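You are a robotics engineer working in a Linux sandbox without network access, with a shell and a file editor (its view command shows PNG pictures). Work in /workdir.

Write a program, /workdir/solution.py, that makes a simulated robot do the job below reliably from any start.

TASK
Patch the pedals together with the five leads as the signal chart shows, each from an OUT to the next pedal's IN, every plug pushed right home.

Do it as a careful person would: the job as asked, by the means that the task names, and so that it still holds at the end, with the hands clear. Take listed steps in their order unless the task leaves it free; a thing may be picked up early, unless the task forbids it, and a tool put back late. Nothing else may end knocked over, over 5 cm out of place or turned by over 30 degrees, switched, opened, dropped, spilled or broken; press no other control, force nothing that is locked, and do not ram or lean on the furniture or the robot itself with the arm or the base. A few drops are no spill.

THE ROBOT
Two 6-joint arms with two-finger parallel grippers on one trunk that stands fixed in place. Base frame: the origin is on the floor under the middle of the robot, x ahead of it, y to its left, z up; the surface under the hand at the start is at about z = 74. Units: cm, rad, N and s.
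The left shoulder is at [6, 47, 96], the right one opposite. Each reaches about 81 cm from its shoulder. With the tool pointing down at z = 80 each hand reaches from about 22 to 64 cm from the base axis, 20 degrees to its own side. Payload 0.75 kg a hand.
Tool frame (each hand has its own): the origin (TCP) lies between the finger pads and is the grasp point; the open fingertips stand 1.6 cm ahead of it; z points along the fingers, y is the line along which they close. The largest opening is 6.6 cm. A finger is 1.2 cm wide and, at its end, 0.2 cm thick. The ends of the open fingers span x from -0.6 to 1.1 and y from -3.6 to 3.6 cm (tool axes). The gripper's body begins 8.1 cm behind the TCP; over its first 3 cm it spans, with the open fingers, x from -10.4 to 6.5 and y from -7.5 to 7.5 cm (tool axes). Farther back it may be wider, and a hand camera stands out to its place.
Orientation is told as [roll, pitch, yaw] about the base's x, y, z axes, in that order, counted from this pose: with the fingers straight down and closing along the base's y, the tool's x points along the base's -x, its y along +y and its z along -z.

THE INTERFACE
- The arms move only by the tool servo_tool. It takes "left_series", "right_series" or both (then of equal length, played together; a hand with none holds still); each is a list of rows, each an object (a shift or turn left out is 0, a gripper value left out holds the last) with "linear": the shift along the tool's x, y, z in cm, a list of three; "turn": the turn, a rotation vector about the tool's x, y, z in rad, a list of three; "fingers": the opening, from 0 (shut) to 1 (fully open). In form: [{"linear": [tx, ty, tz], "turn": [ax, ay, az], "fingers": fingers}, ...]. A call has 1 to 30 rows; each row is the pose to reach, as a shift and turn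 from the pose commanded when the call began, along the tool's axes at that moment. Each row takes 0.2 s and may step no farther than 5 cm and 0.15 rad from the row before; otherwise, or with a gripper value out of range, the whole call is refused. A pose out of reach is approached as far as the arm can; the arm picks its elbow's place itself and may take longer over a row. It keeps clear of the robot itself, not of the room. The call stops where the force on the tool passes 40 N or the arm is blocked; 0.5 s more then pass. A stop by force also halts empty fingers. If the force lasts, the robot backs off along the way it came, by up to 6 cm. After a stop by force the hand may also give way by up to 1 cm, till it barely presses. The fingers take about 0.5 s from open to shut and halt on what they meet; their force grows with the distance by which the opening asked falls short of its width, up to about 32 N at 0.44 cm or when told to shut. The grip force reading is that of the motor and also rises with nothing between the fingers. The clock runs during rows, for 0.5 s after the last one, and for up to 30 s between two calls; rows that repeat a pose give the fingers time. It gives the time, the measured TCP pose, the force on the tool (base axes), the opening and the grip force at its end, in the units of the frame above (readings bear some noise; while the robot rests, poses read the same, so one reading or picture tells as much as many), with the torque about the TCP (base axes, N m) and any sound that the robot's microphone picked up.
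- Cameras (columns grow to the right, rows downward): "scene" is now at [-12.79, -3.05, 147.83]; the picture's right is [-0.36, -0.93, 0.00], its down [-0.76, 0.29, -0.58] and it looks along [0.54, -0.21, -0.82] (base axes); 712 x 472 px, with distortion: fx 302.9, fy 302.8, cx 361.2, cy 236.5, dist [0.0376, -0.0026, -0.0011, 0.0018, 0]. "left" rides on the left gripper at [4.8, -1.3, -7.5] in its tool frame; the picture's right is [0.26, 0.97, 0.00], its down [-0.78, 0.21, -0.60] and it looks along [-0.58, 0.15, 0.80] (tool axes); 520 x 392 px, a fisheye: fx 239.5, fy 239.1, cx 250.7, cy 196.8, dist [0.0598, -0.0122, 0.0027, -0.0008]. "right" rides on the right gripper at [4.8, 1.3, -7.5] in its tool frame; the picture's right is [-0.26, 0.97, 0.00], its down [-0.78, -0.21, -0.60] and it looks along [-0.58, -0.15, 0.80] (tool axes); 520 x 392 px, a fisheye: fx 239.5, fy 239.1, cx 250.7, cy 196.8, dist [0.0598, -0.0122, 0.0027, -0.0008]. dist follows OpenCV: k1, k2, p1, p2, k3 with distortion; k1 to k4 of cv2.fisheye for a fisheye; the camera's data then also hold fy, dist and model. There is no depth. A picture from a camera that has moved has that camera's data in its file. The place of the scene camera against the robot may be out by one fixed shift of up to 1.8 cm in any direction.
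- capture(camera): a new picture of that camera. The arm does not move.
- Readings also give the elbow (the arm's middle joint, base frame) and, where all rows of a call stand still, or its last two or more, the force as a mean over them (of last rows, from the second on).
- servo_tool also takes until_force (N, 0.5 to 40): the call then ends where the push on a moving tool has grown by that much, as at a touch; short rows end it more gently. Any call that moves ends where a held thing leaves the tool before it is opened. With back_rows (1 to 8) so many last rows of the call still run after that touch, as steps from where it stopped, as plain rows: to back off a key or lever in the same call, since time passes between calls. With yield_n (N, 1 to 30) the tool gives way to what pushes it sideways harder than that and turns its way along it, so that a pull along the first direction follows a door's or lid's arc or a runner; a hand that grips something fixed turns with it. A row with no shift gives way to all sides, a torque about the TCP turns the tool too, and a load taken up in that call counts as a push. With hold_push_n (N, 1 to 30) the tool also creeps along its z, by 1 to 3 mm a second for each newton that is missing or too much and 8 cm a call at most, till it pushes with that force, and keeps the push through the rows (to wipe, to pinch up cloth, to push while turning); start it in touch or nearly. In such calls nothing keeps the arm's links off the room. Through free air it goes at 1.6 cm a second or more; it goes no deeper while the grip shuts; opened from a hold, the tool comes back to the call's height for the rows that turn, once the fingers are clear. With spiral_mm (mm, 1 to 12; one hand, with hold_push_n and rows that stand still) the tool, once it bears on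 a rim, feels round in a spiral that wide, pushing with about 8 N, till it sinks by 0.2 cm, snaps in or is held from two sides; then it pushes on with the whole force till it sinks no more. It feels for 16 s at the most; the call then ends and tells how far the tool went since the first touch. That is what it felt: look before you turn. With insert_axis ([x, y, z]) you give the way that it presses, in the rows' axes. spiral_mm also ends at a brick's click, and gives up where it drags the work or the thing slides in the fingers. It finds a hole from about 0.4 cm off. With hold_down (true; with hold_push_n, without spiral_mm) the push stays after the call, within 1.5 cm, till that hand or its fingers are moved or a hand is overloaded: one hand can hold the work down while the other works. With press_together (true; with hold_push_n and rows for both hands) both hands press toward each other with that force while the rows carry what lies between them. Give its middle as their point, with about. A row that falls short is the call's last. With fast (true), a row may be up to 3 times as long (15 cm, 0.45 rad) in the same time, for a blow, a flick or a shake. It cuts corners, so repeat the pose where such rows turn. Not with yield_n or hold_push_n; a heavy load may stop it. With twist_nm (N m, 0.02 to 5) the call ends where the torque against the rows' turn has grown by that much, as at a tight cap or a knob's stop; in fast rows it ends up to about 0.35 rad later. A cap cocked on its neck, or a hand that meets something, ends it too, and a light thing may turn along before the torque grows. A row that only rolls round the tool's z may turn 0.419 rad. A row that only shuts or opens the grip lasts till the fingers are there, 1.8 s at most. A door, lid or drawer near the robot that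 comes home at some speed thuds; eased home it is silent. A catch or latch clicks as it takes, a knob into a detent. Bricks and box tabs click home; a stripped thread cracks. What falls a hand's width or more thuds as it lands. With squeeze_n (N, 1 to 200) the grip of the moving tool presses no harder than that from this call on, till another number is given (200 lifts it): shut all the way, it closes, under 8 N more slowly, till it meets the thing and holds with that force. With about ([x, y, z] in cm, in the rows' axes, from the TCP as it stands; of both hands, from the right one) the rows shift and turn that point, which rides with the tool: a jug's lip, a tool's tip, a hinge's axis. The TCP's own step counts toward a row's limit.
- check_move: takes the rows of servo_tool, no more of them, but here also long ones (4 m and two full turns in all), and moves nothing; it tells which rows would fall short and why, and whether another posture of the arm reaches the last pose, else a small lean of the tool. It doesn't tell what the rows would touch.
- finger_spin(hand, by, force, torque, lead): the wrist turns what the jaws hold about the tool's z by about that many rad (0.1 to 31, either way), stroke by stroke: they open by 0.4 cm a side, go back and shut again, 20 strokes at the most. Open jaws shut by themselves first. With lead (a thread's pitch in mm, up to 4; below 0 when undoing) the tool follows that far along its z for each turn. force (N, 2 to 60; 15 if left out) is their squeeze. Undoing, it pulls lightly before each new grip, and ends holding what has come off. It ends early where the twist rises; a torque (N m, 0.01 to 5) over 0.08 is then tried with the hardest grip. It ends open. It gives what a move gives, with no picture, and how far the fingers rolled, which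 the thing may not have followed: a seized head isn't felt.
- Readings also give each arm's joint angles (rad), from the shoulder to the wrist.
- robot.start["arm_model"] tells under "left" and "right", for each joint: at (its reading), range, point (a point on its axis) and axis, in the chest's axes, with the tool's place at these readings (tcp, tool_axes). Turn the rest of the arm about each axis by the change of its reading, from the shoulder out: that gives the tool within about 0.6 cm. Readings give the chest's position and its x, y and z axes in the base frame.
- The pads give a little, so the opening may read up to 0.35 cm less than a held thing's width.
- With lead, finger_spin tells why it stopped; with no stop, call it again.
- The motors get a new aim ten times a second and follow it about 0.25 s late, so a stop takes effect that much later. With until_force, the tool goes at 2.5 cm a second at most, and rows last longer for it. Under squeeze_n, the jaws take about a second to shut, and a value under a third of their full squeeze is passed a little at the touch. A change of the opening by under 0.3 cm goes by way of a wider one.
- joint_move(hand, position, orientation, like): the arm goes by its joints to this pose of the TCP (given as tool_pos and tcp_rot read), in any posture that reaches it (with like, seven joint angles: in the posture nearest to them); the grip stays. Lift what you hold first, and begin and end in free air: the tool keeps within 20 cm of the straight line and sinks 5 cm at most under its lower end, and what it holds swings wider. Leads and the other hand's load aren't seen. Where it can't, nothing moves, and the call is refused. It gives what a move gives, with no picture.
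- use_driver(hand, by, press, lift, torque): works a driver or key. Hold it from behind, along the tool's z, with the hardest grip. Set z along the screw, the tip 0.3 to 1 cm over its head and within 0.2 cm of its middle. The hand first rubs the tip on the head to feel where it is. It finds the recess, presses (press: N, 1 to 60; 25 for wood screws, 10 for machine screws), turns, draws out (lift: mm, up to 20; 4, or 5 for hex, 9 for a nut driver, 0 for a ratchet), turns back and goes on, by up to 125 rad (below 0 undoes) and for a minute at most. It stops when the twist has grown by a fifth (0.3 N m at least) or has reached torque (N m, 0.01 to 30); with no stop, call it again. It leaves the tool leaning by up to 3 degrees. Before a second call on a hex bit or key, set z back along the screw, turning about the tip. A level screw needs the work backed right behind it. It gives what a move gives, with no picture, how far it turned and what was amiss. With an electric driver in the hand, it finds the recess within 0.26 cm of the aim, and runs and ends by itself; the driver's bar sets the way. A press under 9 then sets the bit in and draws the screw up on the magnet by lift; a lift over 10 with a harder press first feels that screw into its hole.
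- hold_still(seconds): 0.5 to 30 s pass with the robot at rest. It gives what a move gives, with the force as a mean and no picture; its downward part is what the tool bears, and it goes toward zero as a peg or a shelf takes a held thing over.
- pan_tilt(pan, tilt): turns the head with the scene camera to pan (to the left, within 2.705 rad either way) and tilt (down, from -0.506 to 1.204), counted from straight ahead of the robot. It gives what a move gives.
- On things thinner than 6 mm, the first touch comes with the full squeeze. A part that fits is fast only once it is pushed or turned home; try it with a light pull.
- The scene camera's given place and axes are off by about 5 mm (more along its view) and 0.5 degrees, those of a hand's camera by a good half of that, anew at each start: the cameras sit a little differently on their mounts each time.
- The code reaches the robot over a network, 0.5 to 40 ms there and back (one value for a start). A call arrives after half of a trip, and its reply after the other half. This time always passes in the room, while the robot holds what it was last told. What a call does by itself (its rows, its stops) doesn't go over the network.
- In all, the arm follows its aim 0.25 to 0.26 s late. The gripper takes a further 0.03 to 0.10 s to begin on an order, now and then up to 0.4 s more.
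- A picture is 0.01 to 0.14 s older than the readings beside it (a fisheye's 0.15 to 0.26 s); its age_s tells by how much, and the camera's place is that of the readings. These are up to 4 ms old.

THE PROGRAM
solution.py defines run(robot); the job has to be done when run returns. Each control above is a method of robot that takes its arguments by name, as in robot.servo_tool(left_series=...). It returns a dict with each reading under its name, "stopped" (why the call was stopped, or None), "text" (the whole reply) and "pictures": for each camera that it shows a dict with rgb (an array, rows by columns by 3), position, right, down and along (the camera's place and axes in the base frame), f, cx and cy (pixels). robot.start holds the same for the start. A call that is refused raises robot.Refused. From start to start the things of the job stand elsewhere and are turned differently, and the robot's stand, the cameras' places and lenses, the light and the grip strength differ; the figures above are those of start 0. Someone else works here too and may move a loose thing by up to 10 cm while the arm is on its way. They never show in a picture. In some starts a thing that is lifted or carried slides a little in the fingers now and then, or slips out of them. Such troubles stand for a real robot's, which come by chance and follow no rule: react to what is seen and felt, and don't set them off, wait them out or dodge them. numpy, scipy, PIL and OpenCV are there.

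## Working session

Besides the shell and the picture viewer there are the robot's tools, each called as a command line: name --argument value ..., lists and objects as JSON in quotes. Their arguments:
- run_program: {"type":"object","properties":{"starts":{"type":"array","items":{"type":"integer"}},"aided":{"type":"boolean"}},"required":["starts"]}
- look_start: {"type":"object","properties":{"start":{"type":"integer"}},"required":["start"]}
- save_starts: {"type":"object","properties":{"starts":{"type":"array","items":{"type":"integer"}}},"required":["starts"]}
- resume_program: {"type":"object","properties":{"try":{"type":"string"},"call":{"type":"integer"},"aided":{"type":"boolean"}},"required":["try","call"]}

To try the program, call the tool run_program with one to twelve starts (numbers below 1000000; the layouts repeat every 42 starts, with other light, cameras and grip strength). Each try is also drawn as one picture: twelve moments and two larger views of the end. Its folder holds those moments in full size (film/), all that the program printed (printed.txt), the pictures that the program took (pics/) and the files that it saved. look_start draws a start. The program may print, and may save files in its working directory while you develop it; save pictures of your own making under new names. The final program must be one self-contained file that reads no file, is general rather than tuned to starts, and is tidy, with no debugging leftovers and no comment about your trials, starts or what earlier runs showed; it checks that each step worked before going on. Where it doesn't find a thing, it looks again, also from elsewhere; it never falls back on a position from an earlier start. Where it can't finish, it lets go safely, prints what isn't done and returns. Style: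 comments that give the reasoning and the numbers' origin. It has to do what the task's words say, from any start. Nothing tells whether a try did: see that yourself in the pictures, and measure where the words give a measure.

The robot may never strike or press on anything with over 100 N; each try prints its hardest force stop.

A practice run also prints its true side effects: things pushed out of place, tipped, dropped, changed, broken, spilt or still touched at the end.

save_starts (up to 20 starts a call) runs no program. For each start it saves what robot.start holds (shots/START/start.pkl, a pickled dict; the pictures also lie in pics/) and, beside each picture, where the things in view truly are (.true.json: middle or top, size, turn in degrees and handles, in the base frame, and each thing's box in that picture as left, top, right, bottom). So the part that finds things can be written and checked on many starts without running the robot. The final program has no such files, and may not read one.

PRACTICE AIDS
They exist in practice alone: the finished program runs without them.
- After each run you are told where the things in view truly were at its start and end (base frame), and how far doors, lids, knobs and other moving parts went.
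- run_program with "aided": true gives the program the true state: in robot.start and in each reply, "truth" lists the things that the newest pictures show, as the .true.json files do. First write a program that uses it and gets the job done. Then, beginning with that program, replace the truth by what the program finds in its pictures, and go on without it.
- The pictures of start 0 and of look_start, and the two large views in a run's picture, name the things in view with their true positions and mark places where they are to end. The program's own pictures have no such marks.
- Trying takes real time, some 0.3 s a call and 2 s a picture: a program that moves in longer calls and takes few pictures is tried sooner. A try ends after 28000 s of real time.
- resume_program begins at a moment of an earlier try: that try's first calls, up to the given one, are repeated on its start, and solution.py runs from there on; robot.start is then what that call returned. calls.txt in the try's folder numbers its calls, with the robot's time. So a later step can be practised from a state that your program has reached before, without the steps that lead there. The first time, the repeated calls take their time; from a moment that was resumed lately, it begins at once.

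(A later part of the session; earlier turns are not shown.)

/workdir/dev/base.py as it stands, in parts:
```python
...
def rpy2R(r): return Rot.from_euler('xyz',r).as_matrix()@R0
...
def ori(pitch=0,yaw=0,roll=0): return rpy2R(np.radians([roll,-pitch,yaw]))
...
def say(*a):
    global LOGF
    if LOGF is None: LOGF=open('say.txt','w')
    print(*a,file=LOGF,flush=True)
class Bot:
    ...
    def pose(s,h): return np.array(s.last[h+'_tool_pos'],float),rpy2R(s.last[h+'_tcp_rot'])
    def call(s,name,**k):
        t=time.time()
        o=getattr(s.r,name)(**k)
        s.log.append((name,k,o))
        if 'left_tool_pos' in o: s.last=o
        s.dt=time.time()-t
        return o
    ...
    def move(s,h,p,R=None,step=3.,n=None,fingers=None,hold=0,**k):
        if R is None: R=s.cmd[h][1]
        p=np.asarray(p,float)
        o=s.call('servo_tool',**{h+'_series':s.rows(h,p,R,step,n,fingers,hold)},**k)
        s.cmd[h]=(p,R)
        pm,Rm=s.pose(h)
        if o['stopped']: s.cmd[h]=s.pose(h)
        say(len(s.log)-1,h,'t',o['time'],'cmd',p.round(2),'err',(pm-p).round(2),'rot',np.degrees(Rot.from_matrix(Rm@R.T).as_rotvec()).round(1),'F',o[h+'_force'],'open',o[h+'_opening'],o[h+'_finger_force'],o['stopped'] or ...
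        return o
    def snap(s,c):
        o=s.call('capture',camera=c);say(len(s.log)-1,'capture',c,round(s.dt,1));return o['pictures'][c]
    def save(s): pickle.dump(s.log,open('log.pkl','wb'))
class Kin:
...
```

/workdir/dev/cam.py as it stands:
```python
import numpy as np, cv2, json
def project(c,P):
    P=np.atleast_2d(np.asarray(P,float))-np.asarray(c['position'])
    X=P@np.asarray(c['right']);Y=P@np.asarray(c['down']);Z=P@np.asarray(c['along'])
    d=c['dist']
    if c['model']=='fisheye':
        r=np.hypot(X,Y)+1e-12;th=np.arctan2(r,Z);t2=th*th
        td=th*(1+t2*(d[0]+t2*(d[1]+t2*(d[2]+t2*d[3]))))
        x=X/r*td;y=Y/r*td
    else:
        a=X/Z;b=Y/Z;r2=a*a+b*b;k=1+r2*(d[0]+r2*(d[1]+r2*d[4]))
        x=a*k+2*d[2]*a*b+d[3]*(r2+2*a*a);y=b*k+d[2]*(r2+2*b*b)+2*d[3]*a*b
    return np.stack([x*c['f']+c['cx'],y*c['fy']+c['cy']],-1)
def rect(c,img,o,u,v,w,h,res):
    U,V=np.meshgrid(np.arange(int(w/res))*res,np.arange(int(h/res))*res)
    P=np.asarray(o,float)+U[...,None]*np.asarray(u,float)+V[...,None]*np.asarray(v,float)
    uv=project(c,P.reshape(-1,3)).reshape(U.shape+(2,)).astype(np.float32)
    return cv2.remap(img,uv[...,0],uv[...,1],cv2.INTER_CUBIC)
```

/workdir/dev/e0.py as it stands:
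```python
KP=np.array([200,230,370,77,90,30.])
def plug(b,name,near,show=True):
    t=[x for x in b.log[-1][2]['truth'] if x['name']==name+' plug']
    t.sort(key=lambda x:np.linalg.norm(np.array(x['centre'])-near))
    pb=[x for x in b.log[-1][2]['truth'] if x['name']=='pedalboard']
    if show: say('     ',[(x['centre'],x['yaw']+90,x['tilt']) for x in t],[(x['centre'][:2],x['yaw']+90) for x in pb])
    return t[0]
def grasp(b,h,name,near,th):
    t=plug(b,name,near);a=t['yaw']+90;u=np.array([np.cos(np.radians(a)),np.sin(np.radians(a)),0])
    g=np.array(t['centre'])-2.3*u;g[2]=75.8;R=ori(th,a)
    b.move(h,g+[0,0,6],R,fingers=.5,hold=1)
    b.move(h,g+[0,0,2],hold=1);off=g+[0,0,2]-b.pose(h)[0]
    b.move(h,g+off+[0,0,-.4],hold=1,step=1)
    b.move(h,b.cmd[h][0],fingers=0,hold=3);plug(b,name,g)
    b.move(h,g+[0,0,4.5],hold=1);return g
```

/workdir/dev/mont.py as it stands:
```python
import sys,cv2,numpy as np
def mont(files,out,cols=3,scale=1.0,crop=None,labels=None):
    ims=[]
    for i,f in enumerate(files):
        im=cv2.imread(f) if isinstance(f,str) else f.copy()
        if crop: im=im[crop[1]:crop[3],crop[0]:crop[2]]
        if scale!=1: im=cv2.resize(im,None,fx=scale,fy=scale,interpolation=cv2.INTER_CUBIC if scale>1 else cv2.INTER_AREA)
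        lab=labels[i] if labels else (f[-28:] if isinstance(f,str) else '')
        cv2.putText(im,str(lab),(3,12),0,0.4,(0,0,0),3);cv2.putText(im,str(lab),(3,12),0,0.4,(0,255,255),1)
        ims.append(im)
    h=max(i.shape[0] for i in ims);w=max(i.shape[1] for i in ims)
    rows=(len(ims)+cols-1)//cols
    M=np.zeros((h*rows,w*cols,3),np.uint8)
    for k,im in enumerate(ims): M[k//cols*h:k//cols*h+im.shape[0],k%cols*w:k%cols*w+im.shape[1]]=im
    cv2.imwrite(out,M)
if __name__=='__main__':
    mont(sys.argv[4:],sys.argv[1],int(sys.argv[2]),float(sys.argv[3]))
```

```bash
cd /workdir; for d in runs/009*; do echo $d; grep -v '^left\|^chest\|^head\|^right' $d/say.txt | tail -n +13 | sed 's/cmd.*err/err/'; done; python3 dev/mont.py tmp/a.png 4 1 $(ls runs/009_start0/pics/*_right.png | tail -6| head -4) $(ls runs/009_start84/pics/*_right.png | tail -4)
```

```text
runs/009_start0
      [([36.5, -14.1, 78.6], 0.0, 92), ([35.8, -11.1, 74.7], -7.0, 90)] [([48.4, -2.1], 0.0)]
11 right t 13.8 err [-0.15  0.07  0.37] rot [ 0.3 -0.2  0.2] F [-10.2, -10.8, 1.3] open 1.14 32.3  
      [([37.7, -14.0, 78.7], 0.0, 92), ([37.0, -10.7, 74.7], -5.0, 90)] [([48.4, -2.1], 0.0)]
12 right t 14.7 err [-0.2   0.07  0.36] rot [ 0.3 -0.1  0.1] F [-10.1, -11.8, 2.3] open 1.14 32.5  
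      [([38.4, -14.1, 78.7], 0.0, 92), ([37.2, -10.6, 74.7], -4.0, 90)] [([48.4, -2.1], 0.0)]
13 capture right 2.9
14 right t 15.7 err [-0.19  0.05  0.42] rot [ 0.3 -0.1  0.1] F [-9.9, -11.6, 1.9] open 1.14 32.3  
      [([38.9, -14.1, 78.7], 0.0, 92), ([38.0, -10.3, 74.7], -2.0, 90)] [([48.4, -2.1], 0.0)]
15 right t 16.6 err [-0.36  0.09  0.25] rot [0.2 0.1 0.2] F [-11.5, -11.4, 2.0] open 1.14 31.9  
      [([39.3, -14.1, 78.6], 0.0, 92), ([38.0, -10.3, 74.7], -2.0, 90)] [([48.4, -2.1], 0.0)]
16 right t 17.5 err [-0.36  0.07  0.21] rot [0.1 0.1 0.3] F [-11.9, -10.4, 1.8] open 1.14 31.2  
      [([39.9, -14.1, 78.5], 0.0, 91), ([38.5, -10.1, 74.7], -1.0, 90)] [([48.4, -2.1], 0.0)]
17 capture right 1.8
18 right t 18.5 err [-0.64  0.13  0.21] rot [0.1 0.4 0. ] F [-15.5, -12.7, 3.9] open 1.14 31.7  
      [([40.1, -14.1, 78.5], 0.0, 91), ([39.0, -9.9, 74.7], 0.0, 90)] [([48.4, -2.1], 0.0)]
19 right t 19.4 err [-0.65  0.15  0.21] rot [0.1 0.4 0. ] F [-16.3, -13.4, 3.3] open 1.14 32.2  
      [([40.7, -14.1, 78.5], 0.0, 91), ([39.2, -9.9, 74.7], 0.0, 90)] [([48.4, -2.1], 0.0)]
20 right t 20.4 err [-1.06  0.25  0.19] rot [-0.   0.8 -0.2] F [-22.0, -16.2, 6.8] open 1.14 31.5  
      [([40.8, -14.1, 78.5], -1.0, 92), ([39.2, -9.8, 74.7], 0.0, 90)] [([48.4, -2.1], 0.0)]
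21 capture right 2.7
22 right t 21.3 err [-1.54  0.28  0.09] rot [-0.3  1.4 -0.1] F [-28.4, -18.9, 8.4] open 1.14 31.5  
      [([40.8, -14.1, 78.5], -1.0, 93), ([39.2, -9.9, 74.7], 0.0, 90)] [([48.4, -2.1], 0.0)]
23 right t 22.3 err [-2.01  0.25 -0.04] rot [-0.6  1.9 -0.3] F [2.7, 2.4, 5.9] open 1.14 32.1 stopped in row 2 (right hand): the force on the tool passed its limit at 40 N (the readings are from after the stop); the commanded pose is now the measured one {'stops so far': '1, the hardest at 40 N'}
      [([40.9, -14.0, 78.4], -1.0, 94), ([39.2, -9.9, 74.7], 0.0, 90)] [([48.4, -2.1], 0.0)]
time: 22.3
stops so far: 1, the hardest at 40 N
stopped in row 2 (right hand): the force on the tool passed its limit at 40 N (the readings are from after the stop); the commanded pose is now the measured one
24 right t 23.9 err [-0.01 -0.01  0.  ] rot [-0.1 -0.   0.1] F [3.7, 3.8, 1.6] open 2.98 0.1  {'stops so far': '1, the hardest at 40 N'}
      [([40.8, -14.1, 78.6], 0.0, 91), ([39.8, -9.6, 74.7], 1.0, 90)] [([48.4, -2.1], 0.0)]
25 capture right 1.7
26 right t 25.0 err [-0.41 -0.46 -1.38] rot [-1.3  0.9  0.3] F [-2.3, -3.4, -9.6] open 2.98 0.1  {'stops so far': '1, the hardest at 40 N'}
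      [([40.8, -14.1, 78.6], 0.0, 91), ([39.8, -9.6, 74.7], 1.0, 90)] [([48.4, -2.1], 0.0)]
27 capture right 1.7
28 right t 27.2 err [ 0.14  0.24 -0.16] rot [ 0.5 -0.2  0.3] F [8.8, 9.2, -1.1] open 6.55 0.1  {'stops so far': '1, the hardest at 40 N'}
29 capture scene 2.0
runs/009_start42
      [([36.1, -16.6, 74.6], 9.0, 90), ([35.2, -11.5, 74.6], 9.0, 90)] [([48.4, -2.1], 0.0)]
11 right t 14.4 err [-0.07 -0.32  0.17] rot [-0.5  0.   0.3] F [-8.0, -13.5, -0.4] open 1.48 0.1  {'stops so far': '1, the hardest at 40 N'}
      [([36.1, -16.6, 74.6], 9.0, 90), ([35.2, -11.5, 74.6], 9.0, 90)] [([48.4, -2.1], 0.0)]
12 right t 15.6 err [-0.25 -0.07  0.05] rot [-0.6 -0.1  0.4] F [-9.8, -17.1, -3.4] open 1.48 0.1  {'stops so far': '1, the hardest at 40 N'}
      [([36.1, -16.6, 74.6], 9.0, 90), ([35.2, -11.5, 74.6], 9.0, 90)] [([48.4, -2.1], 0.0)]
13 capture right 2.2
14 right t 16.6 err [-0.25 -0.1   0.1 ] rot [-0.3 -0.2 -0.1] F [-10.9, -17.6, -3.6] open 1.48 0.0  {'stops so far': '1, the hardest at 40 N'}
      [([36.1, -16.6, 74.6], 9.0, 90), ([35.2, -11.5, 74.6], 9.0, 90)] [([48.4, -2.1], 0.0)]
15 right t 17.6 err [-0.23 -0.1   0.03] rot [-0.4 -0.2 -0. ] F [-12.0, -18.0, -4.2] open 1.48 0.0  {'stops so far': '1, the hardest at 40 N'}
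      [([36.1, -16.6, 74.6], 9.0, 90), ([35.2, -11.5, 74.6], 9.0, 90)] [([48.4, -2.1], 0.0)]
16 right t 18.5 err [-0.24 -0.11  0.02] rot [-0.4 -0.2 -0.1] F [-12.6, -18.5, -3.0] open 1.48 0.0  {'stops so far': '1, the hardest at 40 N'}
      [([36.1, -16.6, 74.6], 9.0, 90), ([35.2, -11.5, 74.6], 9.0, 90)] [([48.4, -2.1], 0.0)]
17 capture right 2.1
18 right t 19.5 err [-0.21 -0.11  0.08] rot [-0.4 -0.1 -0.1] F [-12.3, -17.6, -3.4] open 1.48 0.0  {'stops so far': '1, the hardest at 40 N'}
      [([36.1, -16.6, 74.6], 9.0, 90), ([35.2, -11.5, 74.6], 9.0, 90)] [([48.4, -2.1], 0.0)]
19 right t 20.5 err [-0.19 -0.17  0.02] rot [-0.4 -0.1  0.1] F [-12.9, -18.3, -3.2] open 1.48 0.1  {'stops so far': '1, the hardest at 40 N'}
      [([36.1, -16.6, 74.6], 9.0, 90), ([35.2, -11.5, 74.6], 9.0, 90)] [([48.4, -2.1], 0.0)]
20 right t 21.4 err [-0.21 -0.13  0.1 ] rot [-0.4 -0.1 -0.1] F [-14.2, -18.9, -3.3] open 1.48 0.1  {'stops so far': '1, the hardest at 40 N'}
      [([36.1, -16.6, 74.6], 9.0, 90), ([35.2, -11.5, 74.6], 9.0, 90)] [([48.4, -2.1], 0.0)]
21 capture right 1.8
22 right t 22.4 err [-0.23 -0.15  0.05] rot [-0.4 -0.1 -0.1] F [-14.1, -19.1, -3.0] open 1.48 0.1  {'stops so far': '1, the hardest at 40 N'}
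      [([36.1, -16.6, 74.6], 9.0, 90), ([35.2, -11.5, 74.6], 9.0, 90)] [([48.4, -2.1], 0.0)]
23 right t 23.4 err [-0.18 -0.11  0.08] rot [-0.4 -0.1 -0. ] F [-13.6, -20.2, -3.9] open 1.48 0.0  {'stops so far': '1, the hardest at 40 N'}
      [([36.1, -16.6, 74.6], 9.0, 90), ([35.2, -11.5, 74.6], 9.0, 90)] [([48.4, -2.1], 0.0)]
24 right t 24.3 err [-0.15 -0.07  0.12] rot [-0.4 -0.1 -0.1] F [-15.0, -19.6, -3.1] open 1.48 0.0  {'stops so far': '1, the hardest at 40 N'}
      [([36.1, -16.6, 74.6], 9.0, 90), ([35.2, -11.5, 74.6], 9.0, 90)] [([48.4, -2.1], 0.0)]
25 capture right 1.8
time: 24.3
stops so far: 1, the hardest at 40 N
26 right t 25.7 err [-0.03 -0.05  0.  ] rot [-0.5 -0.1 -0. ] F [-0.2, -0.5, 1.7] open 2.98 0.1  {'stops so far': '1, the hardest at 40 N'}
      [([36.1, -16.6, 74.6], 9.0, 90), ([35.2, -11.5, 74.6], 9.0, 90)] [([48.4, -2.1], 0.0)]
27 capture right 2.3
28 right t 26.9 err [-0.16 -0.24 -1.42] rot [-1.9  0.9 -0. ] F [-5.8, -8.2, -7.5] open 2.98 0.1  {'stops so far': '1, the hardest at 40 N'}
      [([36.1, -16.6, 74.6], 9.0, 90), ([35.2, -11.5, 74.6], 9.0, 90)] [([48.4, -2.1], 0.0)]
29 capture right 1.9
30 right t 29.5 err [-0.02  0.18 -0.16] rot [-0.5  0.7 -0.2] F [8.8, 10.1, 1.9] open 6.58 0.0  {'stops so far': '1, the hardest at 40 N'}
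31 capture scene 1.6
runs/009_start84
      [([36.5, -14.0, 78.6], 0.0, 90), ([35.8, -11.0, 74.7], -7.0, 90)] [([48.4, -2.1], 0.0)]
11 right t 14.1 err [-0.28  0.09  0.25] rot [ 0.4 -0.  -0.1] F [-8.4, -11.3, 2.5] open 1.15 32.6  
      [([37.7, -14.1, 78.6], 0.0, 90), ([37.0, -10.6, 74.7], -4.0, 90)] [([48.4, -2.1], 0.0)]
12 right t 15.1 err [-0.32  0.07  0.24] rot [ 0.4 -0.  -0.1] F [-9.7, -11.3, 3.0] open 1.15 32.6  
      [([38.4, -14.1, 78.7], 0.0, 90), ([37.2, -10.5, 74.7], -3.0, 90)] [([48.4, -2.1], 0.0)]
13 capture right 2.2
      [([41.4, -14.1, 78.6], 0.0, 90), ([40.1, -9.4, 74.7], 2.0, 90)] [([48.4, -2.1], 0.0)]
time: 23.0
the right tool went since the first touch: [0.68, -0.01, -0.01]
stopped in row 3 (right hand): it sank and bears again, or is held from two sides; the commanded pose is now the measured one
15 capture right 2.0
time: 23.0
the right tool went since the first touch: [0.68, -0.01, -0.01]
stopped in row 3 (right hand): it sank and bears again, or is held from two sides; the commanded pose is now the measured one
16 right t 24.5 err [ 0.    0.   -0.01] rot [ 0.1  0.  -0. ] F [2.4, 1.5, 1.4] open 2.95 0.1  
      [([41.4, -14.1, 78.6], 0.0, 90), ([40.1, -9.4, 74.7], 2.0, 90)] [([48.4, -2.1], 0.0)]
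17 capture right 1.7
18 right t 25.7 err [-0.38 -0.45 -1.4 ] rot [-1.1  1.  -0.1] F [-3.0, -3.5, -9.3] open 2.95 0.1  
      [([41.4, -14.1, 78.6], 0.0, 90), ([40.1, -9.4, 74.7], 2.0, 90)] [([48.4, -2.1], 0.0)]
19 capture right 1.8
20 right t 27.8 err [ 0.29  0.27 -0.14] rot [0.1 0.2 0.1] F [10.0, 9.2, -0.2] open 6.57 0.1  
21 capture scene 1.7
```

View /workdir/tmp/a.png

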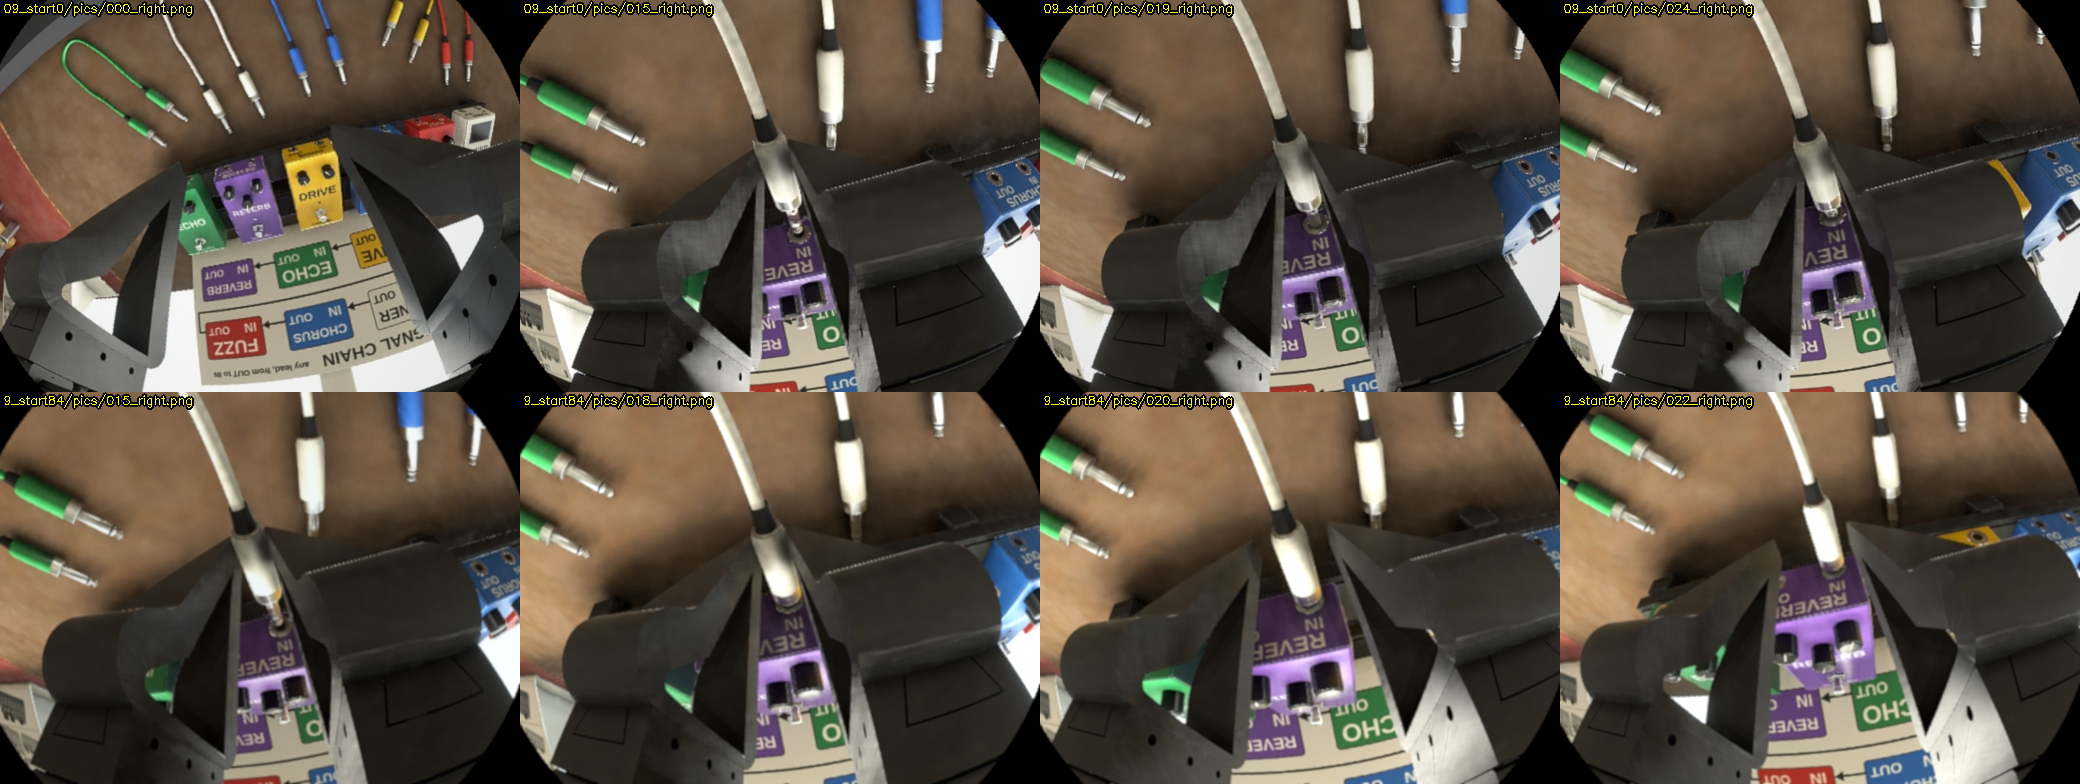

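```bash
cd /workdir; sed -i "s/'text','stopped'))/'text','stop'))/; s/o\['stopped'\] or '',/(o['stopped'] or '')[25:90],/; s/'t',o\['time'\],'cmd',p.round(2),//" dev/base.py
cat > dev/e1.py <<'E'
def run(robot):
    b=Bot(robot);h='right';name='white';K=Kin(robot.start,h)
    try:
        J=np.array([42.4,-14.15,78.65])
        b.snap(h)
        for f in (12,15,18,22,26):
            ax=b.cmd[h][1].T@[1,0,0]
            o=b.call('servo_tool',right_series=[{}]*10,hold_push_n=f,insert_axis=ax.tolist());say(f,[l for l in o['text'].split('\n') if not l.startswith(('left','chest','head','right_j','right_e','right j','right_o','right_m'))]);plug(b,name,J)
            b.cmd[h]=b.pose(h)
        b.snap(h)
        b.move(h,b.pose(h)[0],fingers=.45,hold=3);plug(b,name,J);b.snap(h)
        b.move(h,b.cmd[h][0]+[0,0,4],hold=1);plug(b,name,J);b.snap(h)
        b.move(h,b.cmd[h][0]+[3,0,1],ori(-10),hold=1);plug(b,name,J);b.snap(h)
    finally: b.save()
E
cat dev/base.py dev/e0.py dev/e1.py > solution.py
```

```text
(no output)
```

resume_program --try "009_start84" --call 14 --aided true

```text
start 84: the program ran to its end; ended at 38 s after 13 calls; force stops 3, the hardest at 40 N; side effects: none; picture: runs/010_start84/film.png
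truly, at the start (base frame, cm): red patch lead middle [23.9, 21.6, 74.3]; red plug middle [35.6, 24.2, 74.6], turned -91.0 degrees; red plug middle [35.8, 18.9, 74.6], turned -89.0 degrees; yellow patch lead middle [20.6, 17.3, 74.5]; yellow plug middle [32.0, 13.3, 74.7], turned -120.0 degrees; yellow plug middle [29.3, 9.2, 74.6], turned -122.0 degrees; blue patch lead middle [21.8, -3.4, 74.3]; blue plug middle [33.2, 0.5, 74.6], turned -83.0 degrees; blue plug middle [33.8, -4.6, 74.6], turned -83.0 degrees; white patch lead middle [24.0, -15.9, 74.3]; white plug middle [35.2, -11.5, 74.6], turned -81.0 degrees; white plug middle [36.0, -16.7, 74.6], turned -81.0 degrees; green patch lead middle [23.9, -31.3, 74.3]; green plug middle [32.7, -23.0, 74.6], turned -59.0 degrees; green plug middle [35.4, -27.5, 74.6], turned -59.0 degrees; pedalboard middle [48.4, -2.1, 78.5], turned -90.0 degrees
truly, at the end (base frame, cm): red patch lead middle [23.9, 21.6, 74.3]; red plug middle [35.6, 24.2, 74.6], turned -91.0 degrees; red plug middle [35.8, 18.9, 74.6], turned -89.0 degrees; yellow patch lead middle [20.6, 17.3, 74.5]; yellow plug middle [32.0, 13.3, 74.7], turned -120.0 degrees; yellow plug middle [29.3, 9.2, 74.6], turned -122.0 degrees; blue patch lead middle [21.8, -3.4, 74.3]; blue plug middle [33.2, 0.5, 74.6], turned -83.0 degrees; blue plug middle [33.8, -4.6, 74.6], turned -83.0 degrees; white patch lead middle [29.5, -12.8, 75.7]; white plug middle [40.3, -9.3, 74.7], turned -88.0 degrees; white plug middle [41.9, -14.1, 78.6], turned -91.0 degrees; green patch lead middle [23.9, -31.3, 74.3]; green plug middle [32.7, -23.0, 74.6], turned -59.0 degrees; green plug middle [35.4, -27.5, 74.6], turned -59.0 degrees; pedalboard middle [48.4, -2.1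, 78.5], turned -90.0 degrees
```

```bash
cd /workdir; d=$(ls -d runs/* | tail -1); cat $d/say.txt; python3 dev/mont.py tmp/a.png 4 1 $(ls $d/pics/*_right.png | tail -4)
```

```text
1 capture right 1.9
12 ['time: 25.6', 'right_tool_pos: [39.72, -14.53, 79.54]', 'right_tcp_rot: [-0.009, -0.216, 0.03]', 'right_force: [-25.7, -18.0, 5.6]', 'right_finger_force: 33.7', 'heard: snap']
      [([41.9, -14.1, 78.6], -1.0, 90), ([40.3, -9.3, 74.7], 2.0, 90)] [([48.4, -2.1], 0.0)]
15 ['time: 28.1', 'right_tool_pos: [39.76, -14.52, 79.5]', 'right_tcp_rot: [-0.012, -0.209, 0.03]', 'right_force: [-30.2, -19.5, 8.6]', 'right_finger_force: 32.5']
      [([41.9, -14.1, 78.6], -1.0, 91), ([40.3, -9.3, 74.7], 2.0, 90)] [([48.4, -2.1], 0.0)]
18 ['time: 30.2', 'right_tool_pos: [39.75, -14.55, 79.47]', 'right_tcp_rot: [-0.017, -0.204, 0.03]', 'right_force: [1.6, 1.3, 2.6]', 'right_finger_force: 32.7', 'stops so far: 1, the hardest at 40 N', 'stopped in row 9 (right hand): the force on the tool passed its limit at 40 N (the readings are from after the stop); the commanded pose is now the measured one']
      [([41.9, -14.1, 78.6], -1.0, 91), ([40.3, -9.3, 74.7], 2.0, 90)] [([48.4, -2.1], 0.0)]
22 ['time: 31.6', 'right_tool_pos: [39.79, -14.53, 79.42]', 'right_tcp_rot: [-0.033, -0.171, 0.028]', 'right_force: [4.9, 5.7, 5.2]', 'right_finger_force: 32.9', 'stops so far: 2, the hardest at 40 N', 'stopped in row 5 (right hand): the force on the tool passed its limit at 40 N (the readings are from after the stop); the commanded pose is now the measured one']
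      [([41.9, -14.0, 78.5], -1.0, 92), ([40.3, -9.3, 74.7], 2.0, 90)] [([48.4, -2.1], 0.0)]
26 ['time: 33.0', 'right_tool_pos: [39.83, -14.53, 79.41]', 'right_tcp_rot: [-0.045, -0.149, 0.029]', 'right_force: [7.9, 8.7, 4.5]', 'right_finger_force: 33.5', 'stops so far: 3, the hardest at 40 N', 'stopped in row 5 (right hand): the force on the tool passed its limit at 40 N (the readings are from after the stop); the commanded pose is now the measured one']
      [([41.9, -14.1, 78.5], -1.0, 92), ([40.3, -9.3, 74.7], 2.0, 90)] [([48.4, -2.1], 0.0)]
7 capture right 1.7
8 right err [ 0.   -0.01  0.01] rot [-0.1  0.1  0.1] F [-0.7, -0.5, 0.3] open 2.96 0.1  
      [([41.9, -14.1, 78.6], -1.0, 91), ([40.3, -9.3, 74.7], 2.0, 90)] [([48.4, -2.1], 0.0)]
9 capture right 2.0
10 right err [-0.38 -0.3  -1.36] rot [-0.8  1.   0.1] F [-1.4, -1.0, -8.8] open 2.96 0.0  
      [([41.9, -14.1, 78.6], -1.0, 91), ([40.3, -9.3, 74.7], 2.0, 90)] [([48.4, -2.1], 0.0)]
11 capture right 1.4
12 right err [-0.16  0.05  0.38] rot [ 0.5 -0.4  0.2] F [-17.7, -12.2, 0.3] open 2.96 0.1  
      [([41.9, -14.1, 78.6], -1.0, 91), ([40.3, -9.3, 74.7], 2.0, 90)] [([48.4, -2.1], 0.0)]
13 capture right 1.6
```

View /workdir/tmp/a.png

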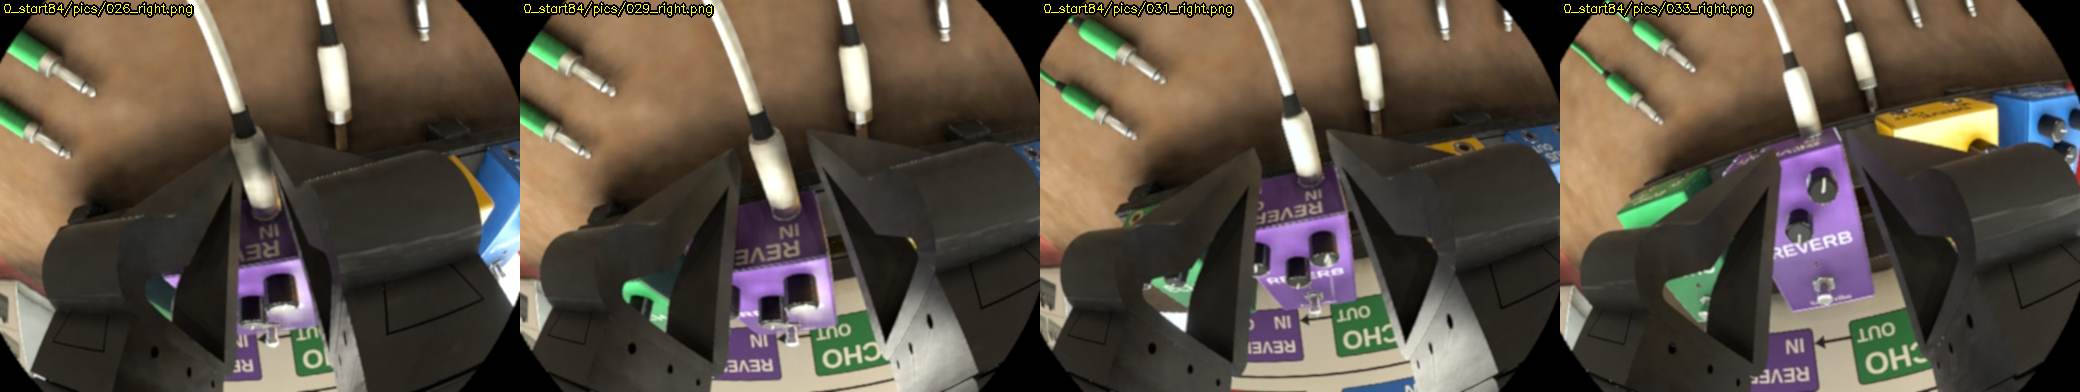

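```bash
cd /workdir; cat > dev/a.py <<'E'
import sys;sys.path.insert(0,'dev')
from mont import mont
import glob
f=['runs/008_start0/pics/012_right.png','runs/008_start0/pics/014_right.png','runs/008_start0/pics/024_right.png','runs/009_start0/pics/015_right.png','runs/009_start84/pics/015_right.png','runs/009_start84/pics/018_right.png']
mont(f,'tmp/a.png',6,3.2,crop=(220,105,325,285))
E
python3 dev/a.py
```

```text
(no output)
```

View /workdir/tmp/a.png

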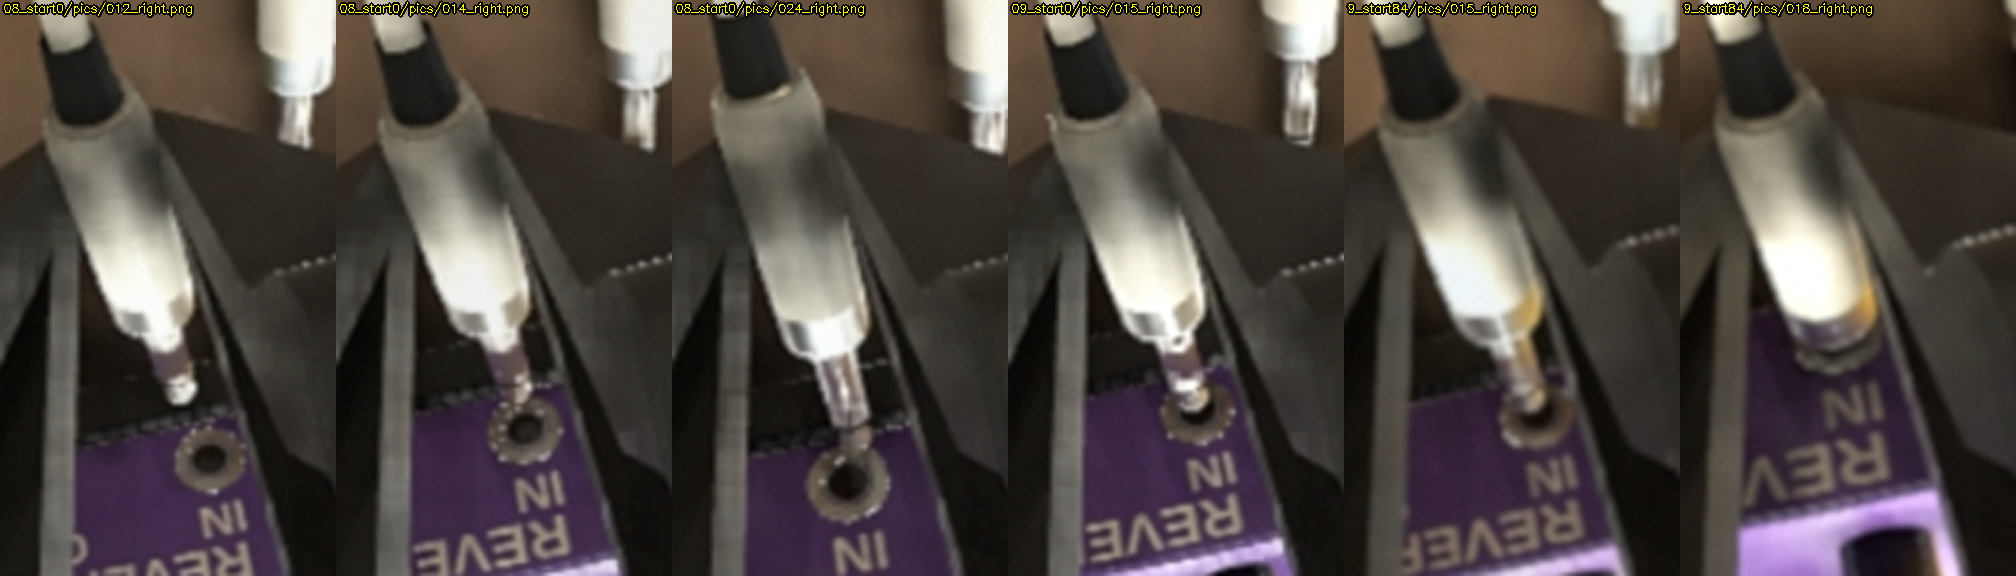

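```bash
cd /workdir; cat > dev/a.py <<'E'
import sys;sys.path.insert(0,'dev')
from cam import *;from mont import mont
import pickle,glob
# finger masks: median over many pictures at full opening
for h in('left','right'):
    A=[]
    for s in range(0,42):
        p=pickle.load(open(f'shots/{s}/start.pkl','rb'))['pictures'][h]['rgb'].astype(np.float32);A.append(p)
    A=np.array(A);m=A.mean(0);sat=(A.max(-1)-A.min(-1)).mean(0)
    cv2.imwrite(f'tmp/m_{h}.png',np.clip(m[...,::-1]*1.5,0,255).astype(np.uint8))
    cv2.imwrite(f'tmp/s_{h}.png',np.clip(sat*6,0,255).astype(np.uint8))
mont(['tmp/m_right.png','tmp/s_left.png'],'tmp/a.png',2,2)
for s in range(0,12):
    d=pickle.load(open(f'shots/{s}/start.pkl','rb'));p=d['pictures']['right']
    from base import rpy2R
    R=rpy2R(d['right_tcp_rot']);print(s,p['cx'],p['cy'],p['fy'],(R.T@(p['position']-d['right_tool_pos'])).round(2),(R.T@p['along']).round(3),(R.T@p['right']).round(3))
E
python3 dev/a.py
```

```text
0 250.7 196.8 239.1 [ 4.79  1.33 -7.62] [-0.575 -0.155  0.803] [-0.257  0.966  0.002]
1 250.7 196.8 239.1 [ 4.86  1.26 -7.58] [-0.578 -0.151  0.802] [-0.255  0.967 -0.002]
2 250.7 196.8 239.1 [ 4.85  1.3  -7.61] [-0.577 -0.153  0.802] [-0.257  0.966 -0.001]
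3 250.7 196.8 239.1 [ 4.85  1.32 -7.6 ] [-0.574 -0.153  0.804] [-0.257  0.967  0.001]
4 250.7 196.8 239.1 [ 4.89  1.28 -7.61] [-0.576 -0.152  0.803] [-0.255  0.967 -0.   ]
5 250.7 196.8 239.1 [ 4.77  1.27 -7.56] [-0.577 -0.154  0.802] [-0.256  0.967  0.002]
6 250.7 196.8 239.1 [ 4.88  1.21 -7.62] [-0.576 -0.152  0.803] [-0.257  0.966 -0.001]
7 250.7 196.8 239.1 [ 4.84  1.24 -7.59] [-0.576 -0.152  0.803] [-0.256  0.967 -0.   ]
8 250.7 196.8 239.1 [ 4.75  1.28 -7.58] [-0.577 -0.153  0.803] [-0.256  0.967 -0.   ]
9 250.7 196.8 239.1 [ 4.82  1.32 -7.58] [-0.577 -0.152  0.802] [-0.255  0.967 -0.   ]
10 250.7 196.8 239.1 [ 4.87  1.27 -7.63] [-0.577 -0.153  0.802] [-0.257  0.966 -0.001]
11 250.7 196.8 239.1 [ 4.8   1.31 -7.58] [-0.575 -0.152  0.803] [-0.258  0.966 -0.002]
```

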